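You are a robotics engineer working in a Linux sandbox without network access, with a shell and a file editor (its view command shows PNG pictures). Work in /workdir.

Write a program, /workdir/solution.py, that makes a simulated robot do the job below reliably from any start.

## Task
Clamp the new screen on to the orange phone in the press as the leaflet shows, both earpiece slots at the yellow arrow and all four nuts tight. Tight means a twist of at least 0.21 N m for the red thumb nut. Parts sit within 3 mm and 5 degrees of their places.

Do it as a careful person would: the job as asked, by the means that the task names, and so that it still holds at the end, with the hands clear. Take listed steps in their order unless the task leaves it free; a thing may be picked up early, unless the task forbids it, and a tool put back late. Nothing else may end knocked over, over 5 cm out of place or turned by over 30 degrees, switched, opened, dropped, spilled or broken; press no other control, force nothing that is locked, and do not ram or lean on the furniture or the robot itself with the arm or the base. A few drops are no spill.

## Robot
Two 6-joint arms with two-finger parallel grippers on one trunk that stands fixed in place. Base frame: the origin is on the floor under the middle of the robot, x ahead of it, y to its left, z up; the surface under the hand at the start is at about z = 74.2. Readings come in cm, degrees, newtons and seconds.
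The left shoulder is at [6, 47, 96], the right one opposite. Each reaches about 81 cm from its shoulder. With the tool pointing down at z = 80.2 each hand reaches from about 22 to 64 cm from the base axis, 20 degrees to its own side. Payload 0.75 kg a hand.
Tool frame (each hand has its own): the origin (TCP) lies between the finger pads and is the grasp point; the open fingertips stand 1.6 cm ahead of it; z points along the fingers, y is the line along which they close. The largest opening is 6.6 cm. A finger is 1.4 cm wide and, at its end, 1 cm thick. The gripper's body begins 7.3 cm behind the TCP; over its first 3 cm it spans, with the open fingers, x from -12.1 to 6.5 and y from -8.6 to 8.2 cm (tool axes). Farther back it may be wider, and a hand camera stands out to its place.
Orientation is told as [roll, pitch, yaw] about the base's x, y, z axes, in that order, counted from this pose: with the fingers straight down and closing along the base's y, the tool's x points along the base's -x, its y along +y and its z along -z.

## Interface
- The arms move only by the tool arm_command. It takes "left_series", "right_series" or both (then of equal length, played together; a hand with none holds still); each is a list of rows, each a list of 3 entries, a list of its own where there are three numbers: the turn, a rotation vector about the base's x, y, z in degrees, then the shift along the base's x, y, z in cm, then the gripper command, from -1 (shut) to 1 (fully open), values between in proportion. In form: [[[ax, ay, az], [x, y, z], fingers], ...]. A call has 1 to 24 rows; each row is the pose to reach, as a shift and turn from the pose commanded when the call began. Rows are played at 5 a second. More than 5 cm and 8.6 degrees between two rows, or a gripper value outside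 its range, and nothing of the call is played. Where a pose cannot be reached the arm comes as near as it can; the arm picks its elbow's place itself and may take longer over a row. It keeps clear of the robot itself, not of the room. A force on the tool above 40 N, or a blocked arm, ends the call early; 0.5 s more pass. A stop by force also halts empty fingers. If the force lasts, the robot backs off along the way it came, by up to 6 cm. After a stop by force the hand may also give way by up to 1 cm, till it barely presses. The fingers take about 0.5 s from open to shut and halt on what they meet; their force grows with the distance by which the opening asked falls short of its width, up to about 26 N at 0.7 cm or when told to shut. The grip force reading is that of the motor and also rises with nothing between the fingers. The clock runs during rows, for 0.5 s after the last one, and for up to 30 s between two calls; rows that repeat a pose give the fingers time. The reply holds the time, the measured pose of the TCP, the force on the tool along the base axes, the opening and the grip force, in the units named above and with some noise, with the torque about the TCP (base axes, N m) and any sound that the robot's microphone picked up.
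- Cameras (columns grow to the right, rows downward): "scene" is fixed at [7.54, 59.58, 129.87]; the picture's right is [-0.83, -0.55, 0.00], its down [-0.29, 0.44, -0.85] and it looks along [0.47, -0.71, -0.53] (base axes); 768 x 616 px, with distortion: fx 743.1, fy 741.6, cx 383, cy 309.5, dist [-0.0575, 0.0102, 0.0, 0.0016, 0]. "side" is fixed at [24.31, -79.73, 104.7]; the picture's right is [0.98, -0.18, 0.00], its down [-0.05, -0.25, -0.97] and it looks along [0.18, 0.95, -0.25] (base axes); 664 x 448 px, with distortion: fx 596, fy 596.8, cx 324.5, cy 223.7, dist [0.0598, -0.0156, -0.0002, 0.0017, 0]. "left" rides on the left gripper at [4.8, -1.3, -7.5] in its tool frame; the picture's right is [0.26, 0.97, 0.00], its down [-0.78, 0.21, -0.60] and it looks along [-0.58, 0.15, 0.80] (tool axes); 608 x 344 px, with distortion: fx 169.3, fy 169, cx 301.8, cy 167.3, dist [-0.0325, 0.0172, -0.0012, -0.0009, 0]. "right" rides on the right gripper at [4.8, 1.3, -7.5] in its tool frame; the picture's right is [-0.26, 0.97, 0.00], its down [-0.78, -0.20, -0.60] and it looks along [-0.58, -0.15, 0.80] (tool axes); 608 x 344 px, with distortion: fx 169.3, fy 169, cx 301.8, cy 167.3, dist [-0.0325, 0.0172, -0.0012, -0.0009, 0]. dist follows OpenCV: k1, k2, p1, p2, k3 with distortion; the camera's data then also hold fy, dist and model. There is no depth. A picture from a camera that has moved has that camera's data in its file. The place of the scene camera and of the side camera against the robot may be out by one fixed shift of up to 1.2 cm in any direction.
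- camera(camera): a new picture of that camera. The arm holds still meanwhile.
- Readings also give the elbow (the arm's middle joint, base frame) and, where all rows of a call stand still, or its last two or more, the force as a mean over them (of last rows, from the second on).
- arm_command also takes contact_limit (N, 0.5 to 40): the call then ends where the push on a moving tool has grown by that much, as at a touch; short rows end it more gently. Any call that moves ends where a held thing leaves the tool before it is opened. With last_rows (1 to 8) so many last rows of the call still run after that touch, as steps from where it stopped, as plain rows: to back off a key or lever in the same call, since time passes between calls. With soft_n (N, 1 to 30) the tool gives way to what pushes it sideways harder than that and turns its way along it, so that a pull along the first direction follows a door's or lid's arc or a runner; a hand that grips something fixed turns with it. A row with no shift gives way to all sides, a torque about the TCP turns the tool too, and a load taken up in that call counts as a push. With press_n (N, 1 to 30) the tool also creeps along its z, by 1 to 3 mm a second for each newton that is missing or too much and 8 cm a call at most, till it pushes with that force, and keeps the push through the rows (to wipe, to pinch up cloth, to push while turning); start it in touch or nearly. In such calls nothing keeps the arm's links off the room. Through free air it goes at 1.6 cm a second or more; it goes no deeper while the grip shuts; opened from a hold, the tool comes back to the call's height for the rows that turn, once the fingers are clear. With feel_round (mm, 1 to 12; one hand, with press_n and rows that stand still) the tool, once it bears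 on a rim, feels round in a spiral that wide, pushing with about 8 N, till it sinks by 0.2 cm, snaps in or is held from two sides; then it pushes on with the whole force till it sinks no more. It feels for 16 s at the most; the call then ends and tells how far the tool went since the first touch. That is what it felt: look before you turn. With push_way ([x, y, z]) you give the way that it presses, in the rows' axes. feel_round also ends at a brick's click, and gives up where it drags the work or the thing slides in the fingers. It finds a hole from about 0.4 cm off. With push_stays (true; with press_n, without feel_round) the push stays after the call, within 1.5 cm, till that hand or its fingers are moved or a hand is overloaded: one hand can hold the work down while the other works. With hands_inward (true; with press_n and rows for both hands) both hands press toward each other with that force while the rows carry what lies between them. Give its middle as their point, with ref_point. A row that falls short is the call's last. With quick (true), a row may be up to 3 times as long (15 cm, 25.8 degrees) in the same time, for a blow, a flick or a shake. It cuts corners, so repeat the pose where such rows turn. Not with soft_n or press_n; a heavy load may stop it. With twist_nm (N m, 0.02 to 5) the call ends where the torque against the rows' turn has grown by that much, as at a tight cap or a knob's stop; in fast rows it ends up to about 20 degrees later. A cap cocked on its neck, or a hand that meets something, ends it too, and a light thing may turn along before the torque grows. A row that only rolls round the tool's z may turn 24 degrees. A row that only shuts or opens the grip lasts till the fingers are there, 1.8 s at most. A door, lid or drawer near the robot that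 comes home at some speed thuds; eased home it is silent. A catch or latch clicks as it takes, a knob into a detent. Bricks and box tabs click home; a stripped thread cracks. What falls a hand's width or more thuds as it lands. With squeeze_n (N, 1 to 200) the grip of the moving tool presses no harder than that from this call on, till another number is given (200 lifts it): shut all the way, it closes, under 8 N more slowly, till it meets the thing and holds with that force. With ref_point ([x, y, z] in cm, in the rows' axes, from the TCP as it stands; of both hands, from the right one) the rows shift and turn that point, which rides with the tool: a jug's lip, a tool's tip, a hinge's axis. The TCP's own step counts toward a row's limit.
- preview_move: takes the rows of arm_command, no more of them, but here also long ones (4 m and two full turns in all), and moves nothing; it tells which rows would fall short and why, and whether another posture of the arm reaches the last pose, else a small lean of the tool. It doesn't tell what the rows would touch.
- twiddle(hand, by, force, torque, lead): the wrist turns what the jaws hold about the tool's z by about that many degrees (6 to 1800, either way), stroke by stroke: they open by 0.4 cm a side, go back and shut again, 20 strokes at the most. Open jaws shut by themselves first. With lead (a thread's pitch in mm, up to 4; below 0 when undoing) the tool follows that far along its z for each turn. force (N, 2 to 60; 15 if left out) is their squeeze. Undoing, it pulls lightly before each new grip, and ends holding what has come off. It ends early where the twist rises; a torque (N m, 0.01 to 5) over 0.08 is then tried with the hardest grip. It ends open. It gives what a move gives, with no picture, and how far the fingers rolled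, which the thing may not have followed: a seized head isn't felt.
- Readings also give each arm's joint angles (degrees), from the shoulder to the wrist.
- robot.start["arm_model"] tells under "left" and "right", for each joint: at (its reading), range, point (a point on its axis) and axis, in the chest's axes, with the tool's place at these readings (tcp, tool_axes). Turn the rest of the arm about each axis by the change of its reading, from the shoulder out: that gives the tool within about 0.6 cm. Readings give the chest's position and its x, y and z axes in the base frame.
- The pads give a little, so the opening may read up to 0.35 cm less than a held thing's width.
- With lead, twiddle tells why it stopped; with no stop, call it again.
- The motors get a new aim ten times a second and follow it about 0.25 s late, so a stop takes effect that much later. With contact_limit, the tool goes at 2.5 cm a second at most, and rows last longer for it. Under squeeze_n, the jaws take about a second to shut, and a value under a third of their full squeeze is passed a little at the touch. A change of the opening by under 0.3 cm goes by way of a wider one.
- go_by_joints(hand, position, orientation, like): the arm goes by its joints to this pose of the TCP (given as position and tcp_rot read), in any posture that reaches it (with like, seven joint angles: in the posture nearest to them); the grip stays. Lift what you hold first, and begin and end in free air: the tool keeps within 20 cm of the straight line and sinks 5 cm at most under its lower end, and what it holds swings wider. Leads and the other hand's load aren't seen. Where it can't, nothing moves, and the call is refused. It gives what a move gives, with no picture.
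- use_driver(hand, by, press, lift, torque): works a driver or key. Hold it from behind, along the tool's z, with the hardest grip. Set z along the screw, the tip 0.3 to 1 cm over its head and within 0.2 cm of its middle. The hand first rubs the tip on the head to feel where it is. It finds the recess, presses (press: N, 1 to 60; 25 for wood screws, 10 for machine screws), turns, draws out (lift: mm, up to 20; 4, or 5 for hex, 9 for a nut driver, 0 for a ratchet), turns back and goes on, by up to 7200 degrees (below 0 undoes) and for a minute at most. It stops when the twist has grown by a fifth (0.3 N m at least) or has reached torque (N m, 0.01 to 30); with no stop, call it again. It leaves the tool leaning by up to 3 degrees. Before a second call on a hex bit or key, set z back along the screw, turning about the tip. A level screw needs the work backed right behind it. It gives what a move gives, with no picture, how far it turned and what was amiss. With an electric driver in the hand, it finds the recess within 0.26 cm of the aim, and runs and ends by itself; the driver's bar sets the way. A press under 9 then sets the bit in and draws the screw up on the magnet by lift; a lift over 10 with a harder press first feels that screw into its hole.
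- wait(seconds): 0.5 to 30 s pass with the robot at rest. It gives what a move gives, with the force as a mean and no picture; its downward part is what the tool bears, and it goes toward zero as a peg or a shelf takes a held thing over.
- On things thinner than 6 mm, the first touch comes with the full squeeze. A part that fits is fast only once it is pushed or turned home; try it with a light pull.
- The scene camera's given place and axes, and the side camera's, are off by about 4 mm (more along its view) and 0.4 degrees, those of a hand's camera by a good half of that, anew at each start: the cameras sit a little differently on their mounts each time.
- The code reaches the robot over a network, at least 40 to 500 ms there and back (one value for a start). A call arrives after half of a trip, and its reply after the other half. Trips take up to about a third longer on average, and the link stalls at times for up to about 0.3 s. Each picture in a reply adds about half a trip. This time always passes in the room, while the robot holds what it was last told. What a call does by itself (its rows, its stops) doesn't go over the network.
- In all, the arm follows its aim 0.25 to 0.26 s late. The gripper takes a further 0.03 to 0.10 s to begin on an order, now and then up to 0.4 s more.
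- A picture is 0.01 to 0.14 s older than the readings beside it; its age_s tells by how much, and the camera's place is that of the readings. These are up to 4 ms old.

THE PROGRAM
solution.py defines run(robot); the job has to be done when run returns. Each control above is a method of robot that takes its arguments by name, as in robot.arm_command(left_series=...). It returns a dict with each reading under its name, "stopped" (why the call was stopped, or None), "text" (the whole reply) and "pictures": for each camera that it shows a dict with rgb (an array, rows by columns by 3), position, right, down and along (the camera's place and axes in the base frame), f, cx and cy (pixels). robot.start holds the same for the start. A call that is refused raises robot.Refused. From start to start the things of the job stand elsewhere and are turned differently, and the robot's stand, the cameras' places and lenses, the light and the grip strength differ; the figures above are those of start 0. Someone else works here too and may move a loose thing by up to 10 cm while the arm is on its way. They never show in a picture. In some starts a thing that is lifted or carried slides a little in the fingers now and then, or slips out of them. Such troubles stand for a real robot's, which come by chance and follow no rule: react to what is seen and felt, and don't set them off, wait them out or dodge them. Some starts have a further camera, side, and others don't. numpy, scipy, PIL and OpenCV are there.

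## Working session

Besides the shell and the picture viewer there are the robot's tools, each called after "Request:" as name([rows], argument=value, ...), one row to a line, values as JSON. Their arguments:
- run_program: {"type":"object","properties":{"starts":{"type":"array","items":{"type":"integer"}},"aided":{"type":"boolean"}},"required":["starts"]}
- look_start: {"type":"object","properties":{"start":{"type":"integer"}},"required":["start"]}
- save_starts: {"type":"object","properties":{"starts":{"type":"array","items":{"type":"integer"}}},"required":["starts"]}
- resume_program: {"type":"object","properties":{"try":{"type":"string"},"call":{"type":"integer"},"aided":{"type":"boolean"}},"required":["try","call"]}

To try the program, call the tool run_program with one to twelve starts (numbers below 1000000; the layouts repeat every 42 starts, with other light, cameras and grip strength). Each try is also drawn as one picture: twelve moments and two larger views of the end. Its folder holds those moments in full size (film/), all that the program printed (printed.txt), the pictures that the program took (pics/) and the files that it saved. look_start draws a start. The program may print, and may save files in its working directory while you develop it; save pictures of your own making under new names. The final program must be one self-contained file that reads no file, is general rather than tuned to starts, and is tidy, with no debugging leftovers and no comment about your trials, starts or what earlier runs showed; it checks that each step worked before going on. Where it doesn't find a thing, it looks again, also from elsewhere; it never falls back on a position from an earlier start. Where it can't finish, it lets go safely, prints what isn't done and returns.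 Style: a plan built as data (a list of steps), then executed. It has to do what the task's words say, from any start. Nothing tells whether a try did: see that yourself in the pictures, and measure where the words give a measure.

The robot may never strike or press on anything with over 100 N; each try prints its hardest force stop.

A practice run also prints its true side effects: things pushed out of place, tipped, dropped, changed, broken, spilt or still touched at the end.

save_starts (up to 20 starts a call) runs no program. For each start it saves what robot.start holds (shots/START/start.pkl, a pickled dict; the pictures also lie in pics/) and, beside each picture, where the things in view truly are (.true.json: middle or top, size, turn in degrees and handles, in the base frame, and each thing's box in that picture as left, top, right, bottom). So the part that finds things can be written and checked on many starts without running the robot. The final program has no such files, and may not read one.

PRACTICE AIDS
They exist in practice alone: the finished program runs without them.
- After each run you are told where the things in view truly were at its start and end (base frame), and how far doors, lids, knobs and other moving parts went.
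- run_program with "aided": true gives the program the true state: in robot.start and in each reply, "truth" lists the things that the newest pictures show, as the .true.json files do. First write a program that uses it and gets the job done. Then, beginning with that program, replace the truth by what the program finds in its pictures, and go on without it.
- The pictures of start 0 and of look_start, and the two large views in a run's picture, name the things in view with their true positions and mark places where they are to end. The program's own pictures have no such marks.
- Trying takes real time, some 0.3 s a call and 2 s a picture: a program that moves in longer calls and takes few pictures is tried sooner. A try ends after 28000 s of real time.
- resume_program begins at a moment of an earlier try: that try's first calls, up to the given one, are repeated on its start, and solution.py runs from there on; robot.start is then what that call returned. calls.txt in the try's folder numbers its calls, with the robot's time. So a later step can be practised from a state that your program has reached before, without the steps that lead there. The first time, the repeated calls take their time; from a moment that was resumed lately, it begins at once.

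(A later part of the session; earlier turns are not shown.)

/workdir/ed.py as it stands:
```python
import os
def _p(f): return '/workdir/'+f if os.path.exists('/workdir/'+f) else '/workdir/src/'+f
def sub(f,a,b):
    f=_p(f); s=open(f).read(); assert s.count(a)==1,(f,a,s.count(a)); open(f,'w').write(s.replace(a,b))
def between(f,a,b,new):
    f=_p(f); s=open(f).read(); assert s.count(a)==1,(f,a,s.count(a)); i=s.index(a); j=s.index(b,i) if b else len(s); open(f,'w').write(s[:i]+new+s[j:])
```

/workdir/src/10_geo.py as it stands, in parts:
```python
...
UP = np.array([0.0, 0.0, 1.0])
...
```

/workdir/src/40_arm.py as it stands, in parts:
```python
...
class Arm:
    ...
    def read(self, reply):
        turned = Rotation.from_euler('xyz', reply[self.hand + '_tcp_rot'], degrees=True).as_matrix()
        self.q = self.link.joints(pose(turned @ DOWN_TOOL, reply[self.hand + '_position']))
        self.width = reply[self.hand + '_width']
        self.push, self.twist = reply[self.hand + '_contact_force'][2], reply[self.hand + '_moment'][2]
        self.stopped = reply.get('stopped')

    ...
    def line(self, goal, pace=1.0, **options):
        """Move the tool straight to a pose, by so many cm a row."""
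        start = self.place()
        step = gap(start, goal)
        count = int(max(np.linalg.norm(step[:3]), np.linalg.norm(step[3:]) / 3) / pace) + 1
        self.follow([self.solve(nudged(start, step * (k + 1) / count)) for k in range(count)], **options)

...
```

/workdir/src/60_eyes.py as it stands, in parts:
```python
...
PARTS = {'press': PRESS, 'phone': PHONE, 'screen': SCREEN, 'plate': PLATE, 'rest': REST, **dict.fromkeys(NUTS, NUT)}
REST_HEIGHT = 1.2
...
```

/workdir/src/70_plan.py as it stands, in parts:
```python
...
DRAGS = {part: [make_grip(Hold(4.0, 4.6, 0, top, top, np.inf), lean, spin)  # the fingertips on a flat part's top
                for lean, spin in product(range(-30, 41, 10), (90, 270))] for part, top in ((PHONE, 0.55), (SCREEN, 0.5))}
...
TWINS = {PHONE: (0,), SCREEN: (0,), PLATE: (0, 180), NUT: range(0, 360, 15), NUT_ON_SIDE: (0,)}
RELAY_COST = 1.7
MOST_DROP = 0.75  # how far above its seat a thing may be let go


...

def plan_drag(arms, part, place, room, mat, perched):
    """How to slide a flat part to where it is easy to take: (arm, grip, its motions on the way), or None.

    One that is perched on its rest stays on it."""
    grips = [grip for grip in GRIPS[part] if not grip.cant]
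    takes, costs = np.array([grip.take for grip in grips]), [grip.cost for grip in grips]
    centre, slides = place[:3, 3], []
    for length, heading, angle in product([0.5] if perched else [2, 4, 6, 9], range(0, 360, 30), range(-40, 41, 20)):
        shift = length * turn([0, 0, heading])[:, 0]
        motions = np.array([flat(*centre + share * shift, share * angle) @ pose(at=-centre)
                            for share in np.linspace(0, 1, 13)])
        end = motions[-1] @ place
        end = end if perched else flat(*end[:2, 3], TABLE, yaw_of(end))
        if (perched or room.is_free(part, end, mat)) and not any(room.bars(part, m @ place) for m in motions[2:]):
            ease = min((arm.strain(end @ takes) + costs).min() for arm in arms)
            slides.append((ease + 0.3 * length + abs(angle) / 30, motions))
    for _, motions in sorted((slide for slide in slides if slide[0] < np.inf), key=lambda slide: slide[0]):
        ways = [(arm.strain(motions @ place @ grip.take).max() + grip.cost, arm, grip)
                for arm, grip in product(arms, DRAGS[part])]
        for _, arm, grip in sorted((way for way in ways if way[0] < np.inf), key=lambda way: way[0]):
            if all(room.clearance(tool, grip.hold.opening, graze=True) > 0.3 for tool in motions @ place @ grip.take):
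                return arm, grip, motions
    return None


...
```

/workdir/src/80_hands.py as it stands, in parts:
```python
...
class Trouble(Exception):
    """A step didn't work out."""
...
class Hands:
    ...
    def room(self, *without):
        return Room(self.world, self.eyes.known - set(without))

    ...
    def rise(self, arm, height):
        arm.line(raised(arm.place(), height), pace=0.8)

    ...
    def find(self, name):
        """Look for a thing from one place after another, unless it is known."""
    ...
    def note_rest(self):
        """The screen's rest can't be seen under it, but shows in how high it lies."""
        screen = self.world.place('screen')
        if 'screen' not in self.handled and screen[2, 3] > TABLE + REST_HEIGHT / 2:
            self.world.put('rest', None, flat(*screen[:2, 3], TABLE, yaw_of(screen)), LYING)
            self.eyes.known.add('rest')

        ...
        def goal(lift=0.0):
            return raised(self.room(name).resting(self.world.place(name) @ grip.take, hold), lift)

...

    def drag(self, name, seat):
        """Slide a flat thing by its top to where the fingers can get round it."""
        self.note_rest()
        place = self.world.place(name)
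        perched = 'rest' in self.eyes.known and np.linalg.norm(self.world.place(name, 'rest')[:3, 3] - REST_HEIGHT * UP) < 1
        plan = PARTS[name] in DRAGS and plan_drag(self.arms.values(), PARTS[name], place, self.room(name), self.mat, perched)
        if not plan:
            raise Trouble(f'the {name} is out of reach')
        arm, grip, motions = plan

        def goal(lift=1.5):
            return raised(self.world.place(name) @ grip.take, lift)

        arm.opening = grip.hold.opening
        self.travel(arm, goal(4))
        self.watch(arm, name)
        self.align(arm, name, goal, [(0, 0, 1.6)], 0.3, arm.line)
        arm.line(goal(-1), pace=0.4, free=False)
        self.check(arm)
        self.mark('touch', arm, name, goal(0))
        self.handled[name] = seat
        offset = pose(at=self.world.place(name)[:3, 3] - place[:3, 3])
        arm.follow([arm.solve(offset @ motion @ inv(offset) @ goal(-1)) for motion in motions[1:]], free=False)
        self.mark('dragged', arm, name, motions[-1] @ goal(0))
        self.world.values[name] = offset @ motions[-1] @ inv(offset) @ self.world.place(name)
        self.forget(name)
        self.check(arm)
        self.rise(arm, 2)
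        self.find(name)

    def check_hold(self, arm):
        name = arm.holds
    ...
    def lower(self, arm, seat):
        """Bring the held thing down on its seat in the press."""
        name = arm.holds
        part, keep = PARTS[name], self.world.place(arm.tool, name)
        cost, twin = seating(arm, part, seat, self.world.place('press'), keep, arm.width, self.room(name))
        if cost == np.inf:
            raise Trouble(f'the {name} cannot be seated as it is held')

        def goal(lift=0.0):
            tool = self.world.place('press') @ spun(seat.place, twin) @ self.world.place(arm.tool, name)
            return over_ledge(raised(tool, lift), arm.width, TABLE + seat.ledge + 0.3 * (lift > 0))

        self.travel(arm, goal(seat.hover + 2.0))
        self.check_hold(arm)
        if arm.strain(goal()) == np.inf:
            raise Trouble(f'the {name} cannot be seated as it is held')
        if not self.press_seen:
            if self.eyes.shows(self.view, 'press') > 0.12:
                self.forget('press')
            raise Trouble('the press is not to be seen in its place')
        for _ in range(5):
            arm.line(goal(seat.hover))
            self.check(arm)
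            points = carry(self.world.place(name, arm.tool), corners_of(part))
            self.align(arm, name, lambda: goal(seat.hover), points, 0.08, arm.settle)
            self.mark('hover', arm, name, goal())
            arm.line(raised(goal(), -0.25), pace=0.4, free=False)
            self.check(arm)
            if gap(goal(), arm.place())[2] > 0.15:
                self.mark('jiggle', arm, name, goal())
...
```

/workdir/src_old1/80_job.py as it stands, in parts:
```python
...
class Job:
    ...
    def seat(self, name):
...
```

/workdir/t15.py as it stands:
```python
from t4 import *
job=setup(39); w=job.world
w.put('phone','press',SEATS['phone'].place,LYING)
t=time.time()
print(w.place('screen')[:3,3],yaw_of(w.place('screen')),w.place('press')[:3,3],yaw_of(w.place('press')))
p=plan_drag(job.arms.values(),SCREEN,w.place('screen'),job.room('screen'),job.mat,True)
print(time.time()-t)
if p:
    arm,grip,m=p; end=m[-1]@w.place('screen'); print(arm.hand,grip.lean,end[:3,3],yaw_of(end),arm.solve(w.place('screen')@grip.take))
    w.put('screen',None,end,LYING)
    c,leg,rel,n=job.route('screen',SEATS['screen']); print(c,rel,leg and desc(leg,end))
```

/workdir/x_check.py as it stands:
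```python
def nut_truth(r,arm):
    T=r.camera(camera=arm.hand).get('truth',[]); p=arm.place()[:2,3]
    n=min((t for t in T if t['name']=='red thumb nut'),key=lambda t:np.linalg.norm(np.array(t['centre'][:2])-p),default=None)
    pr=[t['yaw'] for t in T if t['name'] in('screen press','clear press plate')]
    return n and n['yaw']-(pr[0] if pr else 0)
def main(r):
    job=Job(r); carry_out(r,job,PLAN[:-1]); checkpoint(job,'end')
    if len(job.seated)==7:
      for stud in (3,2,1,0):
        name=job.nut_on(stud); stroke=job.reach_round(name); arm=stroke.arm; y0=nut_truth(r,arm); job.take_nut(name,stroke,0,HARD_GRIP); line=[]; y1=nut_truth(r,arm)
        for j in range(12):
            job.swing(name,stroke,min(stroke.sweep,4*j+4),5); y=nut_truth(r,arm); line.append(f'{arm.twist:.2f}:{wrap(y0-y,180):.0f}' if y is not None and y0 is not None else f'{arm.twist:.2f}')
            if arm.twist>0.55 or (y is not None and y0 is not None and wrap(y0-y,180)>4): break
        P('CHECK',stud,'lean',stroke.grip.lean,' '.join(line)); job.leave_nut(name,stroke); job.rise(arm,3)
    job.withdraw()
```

```bash
cd /workdir && W=220 ./lg 031_start39 | head -30
```

```text
#7 t=171 touch screen miss [ 0.41 -0.29 -0.04 -0.5 -0.86 -0.2 ] w 4.58 Fz 8.50 tips [0.46 0.47] z 1.23 tilt 0.0
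#8 t=175 dragged screen miss [ 0.49 0.  -0.05 0.02 -1.15 -0.68] w 4.58 Fz 7.30 tips [0.45 0.47] z 1.23 tilt 0.0
[([62.2, 17.2, 75.6], 83.0, 0), ([63.1, 17.3, 74.8], -116.0, 0)]
route 9.88 True
#20 t=197 down screen miss [-0.02 -0.09 -0.16 0.02 -0.03 0.3 ] w 6.61 Fz 2.70 tips [-0.97 -0.05] z 1.23 tilt 0.0
#23 t=200 lifted screen miss [ 0.05 -0.08 -0.2 -0.21 -0.53 0.13] w 5.65 Fz -7.40 tips [-0.97 -0.13] z 2.71 tilt 1.1
#31 t=214 aside screen miss [0. 0. 0. 0. 0. 0.] w 6.61 Fz -7.60 tips [3.62 4.63] z 0.00 tilt 0.0
TRIAL (-3, 2, 0) 0 1.20 0 F 21.60 1.30 miss [ 0.71 -0.66 0.02 -0.85 -1.87 -0.26] None
    [([53.7, 25.7, 74.4], 59.0, 0), ([63.1, 17.3, 74.8], -116.0, 0)] 
    [([51.7, 26.9, 74.4], 59.0, 0), ([63.1, 17.3, 74.8], -116.0, 0)]
TRIAL (3, -2, 0) 20 1.20 0 F 19.70 15.00 miss [ 0.45 0.16 -0.02 0.02 -0.58 0.16] None
    [([51.7, 26.9, 74.4], 59.0, 0), ([63.1, 17.3, 74.8], -116.0, 0)] 
    [([55.0, 24.9, 74.4], 79.0, 0), ([63.1, 17.3, 74.8], -116.0, 0)] 
    [([55.1, 24.9, 74.4], 79.0, 0), ([63.1, 17.3, 74.8], -116.0, 0)]
TRIAL (-3, 2, 0) 0 2.00 0 F 27.60 6.50 miss [ 1.08 -0.8 -0.  -1.32 -2.54 -0.48] None
    [([55.1, 24.9, 74.4], 79.0, 0), ([63.1, 17.3, 74.8], -116.0, 0)] 
    [([53.3, 26.0, 74.4], 79.0, 1), ([63.1, 17.3, 74.8], -116.0, 0)] 
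    [([53.1, 26.1, 74.4], 79.0, 0), ([63.1, 17.3, 74.8], -116.0, 0)]
```

```bash
cd /workdir && cat > e.py <<'EOF'
from ed import *
s=open('src/80_hands.py').read().replace("goal(-1)","goal(-0.8)"); open('src/80_hands.py','w').write(s)
sub('src/70_plan.py','''def plan_drag(arms, part, place, room, mat, perched):
    """How to slide a flat part to where it is easy to take: (arm, grip, its motions on the way), or None.
''','''def plan_drag(arms, part, place, room, mat, perched, limit):
    """How to slide a flat part to where taking it costs less than a limit: (arm, grip, its motions), or None.
''')
sub('src/70_plan.py',"for slide in slides if slide[0] < np.inf)","for slide in slides if slide[0] < limit)")
sub('src/70_plan.py',"RELAY_COST = 1.7\n","RELAY_COST = 1.7\nHARD_TAKE = 6.0   # a flat thing that costs more to take is first slid to a better place\n")
between('src/80_hands.py',"    def drag(self, name, seat):","        arm, grip, motions = plan",'''    def drag(self, name, seat, limit):
        """Slide a flat thing by its top to where it is easier to take; tells whether there was such a place."""
        self.note_rest()
        part, place = PARTS[name], self.world.place(name)
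        perched = 'rest' in self.eyes.known and np.linalg.norm(self.world.place(name, 'rest')[:3, 3] - REST_HEIGHT * UP) < 1
        plan = part in DRAGS and plan_drag(self.arms.values(), part, place, self.room(name), self.mat, perched, limit)
        if not plan:
            return False
''')
sub('src/80_hands.py',"""        self.rise(arm, 2)
        self.find(name)
""","""        self.rise(arm, 2)
        self.find(name)
        return True
""")
sub('src/80_hands.py',"""        for _ in range(5):
            arm.line(goal(seat.hover))""","""        for _ in range(7):
            arm.line(goal(seat.hover))""")
sub('src/90_job.py',"""            if cost == np.inf:
                self.drag(name, seat)
                continue
""","""            hardness = leg.cost if cost < np.inf else np.inf
            if hardness > HARD_TAKE and self.drag(name, seat, hardness - 1):
                continue
            if cost == np.inf:
                raise Trouble(f'the {name} is out of reach')
""")
sub('t15.py',"job.mat,True)","job.mat,True,np.inf)")
EOF
python e.py; python t15.py; python build.py dev x_check.py
```

```text
[63.1 17.3 75.4] 64.0 [50.1 -0.6 74.2] -100.0
0.6563253402709961
left -20 [62.6669873 17.55      75.4      ] 104.0 [27.66877088 58.47474249 51.38335349 -0.74309406 50.19747105  2.00682209]
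6.519740635057378 True l25
```

Request:
run_program(starts=[5,11,27,28,34,39], aided=true)

```text
start 5: the program ran to its end; ended at 1767 s after 938 calls; force stops 4, the hardest at 40 N; side effects: none; picture: runs/032_start5/film.png
truly, at the start (base frame, cm): screen press middle [45.4, 8.2, 76.5], turned -92.0 degrees; orange phone middle [44.5, 29.8, 74.6], turned -149.0 degrees; new phone screen middle [61.1, 20.3, 75.6], turned 68.0 degrees; clear press plate middle [61.6, 0.8, 76.0], turned -84.0 degrees; red thumb nut middle [50.7, -16.7, 75.0], turned -33.0 degrees; red thumb nut middle [51.6, -25.5, 75.0], turned 88.0 degrees; red thumb nut middle [42.4, -5.9, 75.0], turned -70.0 degrees; red thumb nut middle [43.8, -25.3, 75.0], turned 55.0 degrees; new port board middle [44.0, 42.0, 75.6], turned 0.0 degrees; board rest middle [44.0, 42.0, 74.8], turned -90.0 degrees; screen rest middle [61.1, 20.3, 74.8], turned -112.0 degrees; yellow scrap tray middle [60.5, 42.0, 75.1], turned -90.0 degrees
truly, at the end (base frame, cm): screen press middle [43.3, 8.7, 76.5], turned -92.0 degrees; orange phone middle [43.3, 8.6, 76.4], turned -92.0 degrees; new phone screen middle [43.3, 8.6, 76.8], turned -92.0 degrees; clear press plate middle [43.3, 8.6, 78.8], turned -92.0 degrees; red thumb nut middle [38.7, 3.8, 78.9], turned -19.0 degrees; red thumb nut middle [47.9, 13.5, 78.9], turned 134.0 degrees; red thumb nut middle [47.5, 3.5, 78.9], turned -39.0 degrees; red thumb nut middle [39.1, 13.8, 78.9], turned -153.0 degrees; new port board middle [44.0, 42.0, 75.6], turned 0.0 degrees; board rest middle [44.0, 42.0, 74.8], turned -90.0 degrees; yellow cloth middle [38.2, -54.7, 75.8]; yellow scrap tray middle [60.5, 42.0, 75.1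], turned -90.0 degrees; blue tray middle [60.5, -55.5, 75.5], turned -90.0 degrees; burnt port board middle [63.0, 55.0, 74.4], turned -10.0 degrees; screen rest middle [61.1, 20.3, 74.8], turned -112.0 degrees
the screen cannot be seated as it is held
the right arm was stopped: stopped in row 6 (right hand): th
the right arm was stopped: stopped in row 7 (right hand): th
the left arm was stopped: stopped in row 8 (left hand): the 
the left arm was stopped: stopped in row 8 (left hand): the 
the right arm was stopped: stopped in row 4 (right hand): th
Done.

start 11: the program ran to its end; ended at 1124 s after 592 calls; force stops 0; side effects: none; picture: runs/032_start11/film.png
truly, at the start (base frame, cm): screen press middle [47.3, 9.2, 76.5], turned -80.0 degrees; orange phone middle [46.9, 26.9, 74.6], turned 43.0 degrees; new phone screen middle [59.6, 27.5, 75.6], turned 93.0 degrees; clear press plate middle [62.3, 7.0, 76.0], turned -90.0 degrees; red thumb nut middle [40.3, -10.8, 75.0], turned 41.0 degrees; red thumb nut middle [51.6, -19.2, 75.0], turned 72.0 degrees; red thumb nut middle [53.5, -3.9, 75.0], turned 79.0 degrees; red thumb nut middle [63.1, -8.0, 75.0], turned -167.0 degrees; screen rest middle [59.6, 27.5, 74.8], turned -87.0 degrees; new port board middle [44.0, 52.0, 75.6], turned 0.0 degrees; board rest middle [44.0, 52.0, 74.8], turned -90.0 degrees; yellow scrap tray middle [60.5, 52.0, 75.1], turned -90.0 degrees; press leaflet middle [79.6, 7.7, 87.3], turned -89.0 degrees
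truly, at the end (base frame, cm): screen press middle [46.7, 9.1, 76.5], turned -82.0 degrees; orange phone middle [46.7, 9.1, 76.4], turned -82.0 degrees; new phone screen middle [46.7, 9.0, 76.8], turned -82.0 degrees; clear press plate middle [46.6, 9.0, 78.9], turned -82.0 degrees; red thumb nut middle [57.4, 2.5, 75.5], turned -169.0 degrees; red thumb nut middle [51.7, 4.7, 79.1], turned 105.0 degrees; red thumb nut middle [41.6, 13.4, 79.0], turned 3.0 degrees; red thumb nut middle [50.3, 14.6, 79.1], turned -62.0 degrees; yellow cloth middle [38.2, -44.7, 75.8]; new port board middle [44.0, 52.0, 75.6], turned 0.0 degrees; board rest middle [44.0, 52.0, 74.8], turned -90.0 degrees; blue tray middle [60.5, -45.5, 75.5], turned -90.0 degrees; screen rest middle [59.6, 27.5, 74.8], turned -87.0 degrees; yellow scrap tray middle [60.5, 52.0, 75.1], turned -90.0 degrees
the left arm was stopped: stopped in row 4 (left hand): the 
the nut 3 is not where it was
the nut 3 is not where it was
the nut 3 is not in the hand
the nut 3 is out of reach
the nut 3 is out of reach
the nut 3 is out of reach
the nut 3 is out of reach
the nut 3 is out of reach
the nut 3 is out of reach
the nut 3 is out of reach
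Not done: screw a nut on to stud 4; level the plate; tighten the nuts crosswise

start 27: the program ran to its end; ended at 1474 s after 887 calls; force stops 0; side effects: none; picture: runs/032_start27/film.png
truly, at the start (base frame, cm): screen press middle [44.3, -5.8, 76.5], turned 96.0 degrees; orange phone middle [49.2, 17.7, 74.6], turned 158.0 degrees; new phone screen middle [63.3, 15.5, 75.6], turned 90.0 degrees; clear press plate middle [60.7, -3.6, 76.0], turned -82.0 degrees; red thumb nut middle [43.5, -19.3, 75.0], turned -10.0 degrees; red thumb nut middle [50.4, -29.4, 75.0], turned 144.0 degrees; red thumb nut middle [54.6, -21.0, 75.0], turned -143.0 degrees; red thumb nut middle [63.3, -27.1, 75.0], turned -163.0 degrees; yellow cloth middle [38.2, -54.7, 75.8]
truly, at the end (base frame, cm): screen press middle [43.3, -6.6, 76.5], turned 98.0 degrees; orange phone middle [43.3, -6.6, 76.4], turned 98.0 degrees; new phone screen middle [43.3, -6.7, 76.8], turned 98.0 degrees; clear press plate middle [43.2, -6.6, 78.8], turned -82.0 degrees; red thumb nut middle [38.2, -2.3, 78.9], turned 132.0 degrees; red thumb nut middle [48.4, -10.9, 78.9], turned -33.0 degrees; red thumb nut middle [39.7, -12.2, 78.9], turned -90.0 degrees; red thumb nut middle [46.9, -1.0, 78.9], turned -158.0 degrees; new port board middle [44.0, 42.0, 75.6], turned 0.0 degrees; yellow cloth middle [38.2, -54.7, 75.8]; board rest middle [44.0, 42.0, 74.8], turned -90.0 degrees; yellow scrap tray middle [60.5, 42.0, 75.1], turned -90.0 degrees; blue tray middle [60.5, -55.5, 75.5], turned -90.0 degrees; burnt port board middle [63.0, 55.0, 74.4], turned -10.0 degrees
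the plate does not lie in its place
Done.

start 28: the program ran to its end; ended at 2279 s after 1292 calls; force stops 0; side effects: none; picture: runs/032_start28/film.png
truly, at the start (base frame, cm): screen press middle [41.8, -5.7, 76.5], turned -95.0 degrees; orange phone middle [44.2, 9.8, 74.6], turned -170.0 degrees; new phone screen middle [58.1, 15.1, 75.6], turned 72.0 degrees; clear press plate middle [57.3, -7.5, 76.0], turned -87.0 degrees; red thumb nut middle [41.8, -21.0, 75.0], turned 0.0 degrees; red thumb nut middle [35.6, -30.1, 75.0], turned -176.0 degrees; red thumb nut middle [59.2, -19.5, 75.0], turned 161.0 degrees; red thumb nut middle [49.0, -35.1, 75.0], turned -66.0 degrees; screen rest middle [58.1, 15.1, 74.8], turned -108.0 degrees; new port board middle [39.0, 37.0, 75.6], turned 0.0 degrees; board rest middle [39.0, 37.0, 74.8], turned -90.0 degrees; yellow scrap tray middle [55.5, 37.0, 75.1], turned -90.0 degrees
truly, at the end (base frame, cm): screen press middle [41.5, -5.9, 76.5], turned -99.0 degrees; orange phone middle [41.6, -5.9, 76.4], turned -99.0 degrees; new phone screen middle [41.6, -5.9, 76.8], turned -99.0 degrees; clear press plate middle [41.6, -5.8, 78.8], turned -99.0 degrees; red thumb nut middle [38.0, -0.3, 78.9], turned 34.0 degrees; red thumb nut middle [46.7, -1.7, 78.9], turned 128.0 degrees; new port board middle [39.0, 37.0, 75.6], turned 0.0 degrees; board rest middle [39.0, 37.0, 74.8], turned -90.0 degrees; yellow cloth middle [33.2, -59.7, 75.8]; yellow scrap tray middle [55.5, 37.0, 75.1], turned -90.0 degrees; burnt port board middle [58.0, 50.0, 74.4], turned -10.0 degrees; blue tray middle [55.5, -60.5, 75.5], turned -90.0 degrees; screen rest middle [58.1, 15.1, 74.8], turned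 -109.0 degrees
the left arm was stopped: stopped in row 1 (left hand): the 
the nut 2 is not where it was
the press is not to be seen in its place
the nut 2 is not where it was
the fingers are not on the nut 1
Done.

start 34: the program ran to its end; ended at 573 s after 293 calls; force stops 0; side effects: none; picture: runs/032_start34/film.png
truly, at the start (base frame, cm): screen press middle [41.4, -1.5, 76.5], turned -87.0 degrees; orange phone middle [46.5, 23.9, 74.6], turned -151.0 degrees; new phone screen middle [59.2, 14.8, 75.6], turned 79.0 degrees; clear press plate middle [56.6, -1.0, 76.0], turned -87.0 degrees; red thumb nut middle [43.3, -16.4, 75.0], turned -46.0 degrees; red thumb nut middle [40.2, -29.8, 75.0], turned -50.0 degrees; red thumb nut middle [54.3, -15.6, 75.0], turned -18.0 degrees; red thumb nut middle [47.6, -27.0, 75.0], turned -86.0 degrees
truly, at the end (base frame, cm): screen press middle [41.3, -1.5, 76.5], turned -88.0 degrees; orange phone middle [41.4, -1.6, 76.4], turned -88.0 degrees; new phone screen middle [41.4, -1.5, 76.8], turned -88.0 degrees; clear press plate middle [41.3, -1.5, 78.9], turned -88.0 degrees; red thumb nut middle [45.9, -6.4, 79.0], turned 112.0 degrees; red thumb nut middle [40.2, -29.8, 75.0], turned -50.0 degrees; red thumb nut middle [36.7, 3.3, 79.1], turned 161.0 degrees; red thumb nut middle [47.6, -27.0, 75.0], turned -86.0 degrees; new port board middle [39.0, 42.0, 75.6], turned 0.0 degrees; board rest middle [39.0, 42.0, 74.8], turned -90.0 degrees; yellow cloth middle [33.2, -54.7, 75.8]; yellow scrap tray middle [55.5, 42.0, 75.1], turned -90.0 degrees; blue tray middle [55.5, -55.5, 75.5], turned -90.0 degrees; burnt port board middle [58.0, 55.0, 74.4], turned -10.0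 degrees
the phone is not where it was
the nut 1 is out of reach
the nut 1 is out of reach
the nut 1 is out of reach
the nut 1 is out of reach
the nut 1 is out of reach
the nut 1 is out of reach
the nut 1 is out of reach
the nut 1 is out of reach
Not done: screw a nut on to stud 3; screw a nut on to stud 4; level the plate; tighten the nuts crosswise

start 39: the program ran to its end; ended at 1990 s after 829 calls; force stops 0; side effects: none; picture: runs/032_start39/film.png
truly, at the start (base frame, cm): screen press middle [50.1, -0.6, 76.5], turned -100.0 degrees; orange phone middle [48.0, 28.3, 74.6], turned 46.0 degrees; new phone screen middle [63.1, 17.3, 75.6], turned 64.0 degrees; clear press plate middle [61.4, -25.5, 76.0], turned -93.0 degrees; red thumb nut middle [40.0, -17.4, 75.0], turned 77.0 degrees; red thumb nut middle [45.1, -23.1, 75.0], turned -60.0 degrees; red thumb nut middle [49.2, -17.3, 75.0], turned 78.0 degrees; red thumb nut middle [43.1, -29.1, 75.0], turned -20.0 degrees; screen rest middle [63.1, 17.3, 74.8], turned -116.0 degrees; new port board middle [44.0, 42.0, 75.6], turned 0.0 degrees; board rest middle [44.0, 42.0, 74.8], turned -90.0 degrees; yellow cloth middle [38.2, -54.7, 75.8]
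truly, at the end (base frame, cm): screen press middle [49.9, -0.8, 76.5], turned -102.0 degrees; orange phone middle [49.9, -0.8, 76.4], turned -102.0 degrees; new phone screen middle [49.9, -0.8, 76.8], turned -102.0 degrees; clear press plate middle [49.9, -0.7, 78.9], turned -103.0 degrees; red thumb nut middle [46.6, 5.1, 79.0], turned 3.0 degrees; red thumb nut middle [42.0, -30.1, 75.0], turned -52.0 degrees; red thumb nut middle [55.2, 3.2, 79.1], turned -149.0 degrees; red thumb nut middle [53.1, -6.6, 79.2], turned -171.0 degrees; new port board middle [44.0, 42.0, 75.6], turned 0.0 degrees; board rest middle [44.0, 42.0, 74.8], turned -90.0 degrees; yellow cloth middle [38.2, -54.7, 75.8]; yellow scrap tray middle [60.5, 42.0, 75.1], turned -90.0 degrees; blue tray middle [60.5, -55.5, 75.5], turned -90.0 degrees; burnt port board middle [63.0, 55.0, 74.4], turned -10.0 degrees
the press is not to be seen in its place
the nut 2 is not where it was
the nut 2 is not where it was
the nut 2 is not where it was
the nut 2 is nowhere to be seen
the nut 2 is nowhere to be seen
the nut 2 is nowhere to be seen
the nut 2 is nowhere to be seen
the nut 2 is nowhere to be seen
Not done: screw a nut on to stud 4; level the plate; tighten the nuts crosswise
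```

```bash
cd /workdir; for s in 5 11 27 28 34 39; do echo "== $s"; ./sm 032_start$s NOTHING; done
```

```text
== 5
#0 0s #17 50s #43 87s #85 156s #110 198s #220 466s #428 907s #491 1041s #589 1259s #644 1351s  fails 12
#53 t=102 TROUBLE lay the screen on the phone : the screen cannot be seated as it is held
#272 t=559 TROUBLE screw a nut on to stud 2 : the right arm was stopped: stopped in row 6 (right hand): the held thing left the tool; the commanded po
#306 t=654 TROUBLE screw a nut on to stud 2 : the right arm was stopped: stopped in row 7 (right hand): the force on the tool passed its limit at 40 N
#340 t=723 TROUBLE screw a nut on to stud 2 : the left arm was stopped: stopped in row 8 (left hand): the force on the tool passed its limit at 40 N (
#368 t=773 TROUBLE screw a nut on to stud 2 : the left arm was stopped: stopped in row 8 (left hand): the force on the tool passed its limit at 40 N (
#516 t=1090 TROUBLE screw a nut on to stud 4 : the right arm was stopped: stopped in row 4 (right hand): the force on the tool passed its limit at 40 
CHECK 3 lean 0 0.24:0 0.15:0 0.08:0 0.15:0 0.37:0 0.58:1
CHECK 2 lean 0 0.15:0 0.07:0 -0.01:0 0.24:0 0.51:1 0.71:1
CHECK 1 lean 0 0.25:0 0.26:0 0.21:0 0.06:0 0.09:0 0.27:0 0.54:2 0.56:5
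CHECK 0 lean -10 0.60:0
== 11
#0 0s #17 46s #75 140s #104 187s #130 234s #404 702s #475 848s #571 1072s  fails 14
#42 t=96 TROUBLE lay the phone in the press : the left arm was stopped: stopped in row 4 (left hand): the held thing left the tool; the commanded pose
#173 t=310 TROUBLE screw a nut on to stud 1 : the nut 3 is not where it was
#478 t=855 TROUBLE screw a nut on to stud 3 : the nut 3 is not where it was
#584 t=1096 TROUBLE screw a nut on to stud 4 : the nut 3 is not in the hand
#592 t=1124 TROUBLE screw a nut on to stud 4 : the nut 3 is out of reach
#592 t=1124 TROUBLE screw a nut on to stud 4 : the nut 3 is out of reach
#592 t=1124 TROUBLE screw a nut on to stud 4 : the nut 3 is out of reach
#592 t=1124 TROUBLE screw a nut on to stud 4 : the nut 3 is out of reach
#592 t=1124 TROUBLE screw a nut on to stud 4 : the nut 3 is out of reach
#592 t=1124 TROUBLE screw a nut on to stud 4 : the nut 3 is out of reach
#592 t=1124 TROUBLE screw a nut on to stud 4 : the nut 3 is out of reach
== 27
#0 0s #17 59s #61 146s #111 240s #148 300s #228 447s #303 584s #378 729s #491 971s #567 1092s  fails 6
#141 t=288 TROUBLE lay the plate on the screen : the plate does not lie in its place
CHECK 3 lean -15 0.16:0 0.09:0 0.04:0 0.38:0 0.43:0 0.47:0 0.50:1 0.50:2 0.51:2 0.49:2 0.47:3 0.48:3
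CHECK 2 lean 0 -0.02:0 0.09:0 0.37:0 0.54:0 0.63:0
CHECK 1 lean 0 0.47:0 0.42:1 0.33:1 0.37:1 0.24:1 0.29:1 0.18:1 0.05:1 0.32:1 0.50:2 0.60:3
CHECK 0 lean 0 0.24:0 0.13:0 0.10:0 0.07:0 0.06:0 0.42:0 0.57:2
== 28
#0 0s #17 62s #40 100s #111 231s #141 281s #361 714s #427 860s #561 1146s #632 1308s #681 1383s  fails 17
#72 t=159 TROUBLE lay the screen on the phone : the left arm was stopped: stopped in row 1 (left hand): the held thing left the tool; the commanded po
#187 t=372 TROUBLE screw a nut on to stud 1 : the nut 2 is not where it was
#443 t=893 TROUBLE screw a nut on to stud 3 : the press is not to be seen in its place
#565 t=1159 TROUBLE screw a nut on to stud 4 : the nut 2 is not where it was
#1053 t=1978 TROUBLE tighten the nuts crosswise : the fingers are not on the nut 1
CHECK 3 lean 0 0.27:0 0.24:1 0.23:1 0.17:1 0.09:1 0.14:1 0.02:1 0.10:1 0.30:1 0.32:1 0.45:2 0.39:2
CHECK 2 lean -15 0.41:0 0.28:0 0.22:0 0.22:0 0.15:0 -0.06:0 0.00:0 0.12:0 0.13:1 0.14:2 0.22:4 0.29:7
CHECK 1 lean 0 0.12:1 0.33:1 0.44:2 0.45:3 0.45:3 0.35:3 0.42:4 0.34:4 0.15:4 0.08:4 0.20:4 0.23:4
CHECK 0 lean 0 0.23:0 0.13:0 0.10:0 -0.03:0 0.20:0 0.49:1 0.44:3 0.47:3 0.36:3 0.28:3 0.31:4 0.32:4
== 34
#0 0s #17 67s #50 124s #114 233s #146 290s #217 422s #275 540s  fails 7
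#20 t=74 TROUBLE lay the phone in the press : the phone is not where it was
#275 t=540 TROUBLE screw a nut on to stud 3 : the nut 1 is out of reach
#277 t=543 TROUBLE screw a nut on to stud 3 : the nut 1 is out of reach
#279 t=546 TROUBLE screw a nut on to stud 3 : the nut 1 is out of reach
#281 t=549 TROUBLE screw a nut on to stud 3 : the nut 1 is out of reach
#283 t=552 TROUBLE screw a nut on to stud 3 : the nut 1 is out of reach
#285 t=555 TROUBLE screw a nut on to stud 3 : the nut 1 is out of reach
#287 t=558 TROUBLE screw a nut on to stud 3 : the nut 1 is out of reach
#289 t=561 TROUBLE screw a nut on to stud 3 : the nut 1 is out of reach
== 39
#0 0s #17 53s #60 137s #121 247s #145 292s #255 523s #323 662s #589 1100s  fails 39
#342 t=704 TROUBLE screw a nut on to stud 3 : the press is not to be seen in its place
#592 t=1107 TROUBLE screw a nut on to stud 4 : the nut 2 is not where it was
#604 t=1129 TROUBLE screw a nut on to stud 4 : the nut 2 is not where it was
#616 t=1158 TROUBLE screw a nut on to stud 4 : the nut 2 is not where it was
#657 t=1318 TROUBLE screw a nut on to stud 4 : the nut 2 is nowhere to be seen
#699 t=1482 TROUBLE screw a nut on to stud 4 : the nut 2 is nowhere to be seen
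#741 t=1647 TROUBLE screw a nut on to stud 4 : the nut 2 is nowhere to be seen
#783 t=1810 TROUBLE screw a nut on to stud 4 : the nut 2 is nowhere to be seen
#825 t=1975 TROUBLE screw a nut on to stud 4 : the nut 2 is nowhere to be seen
```

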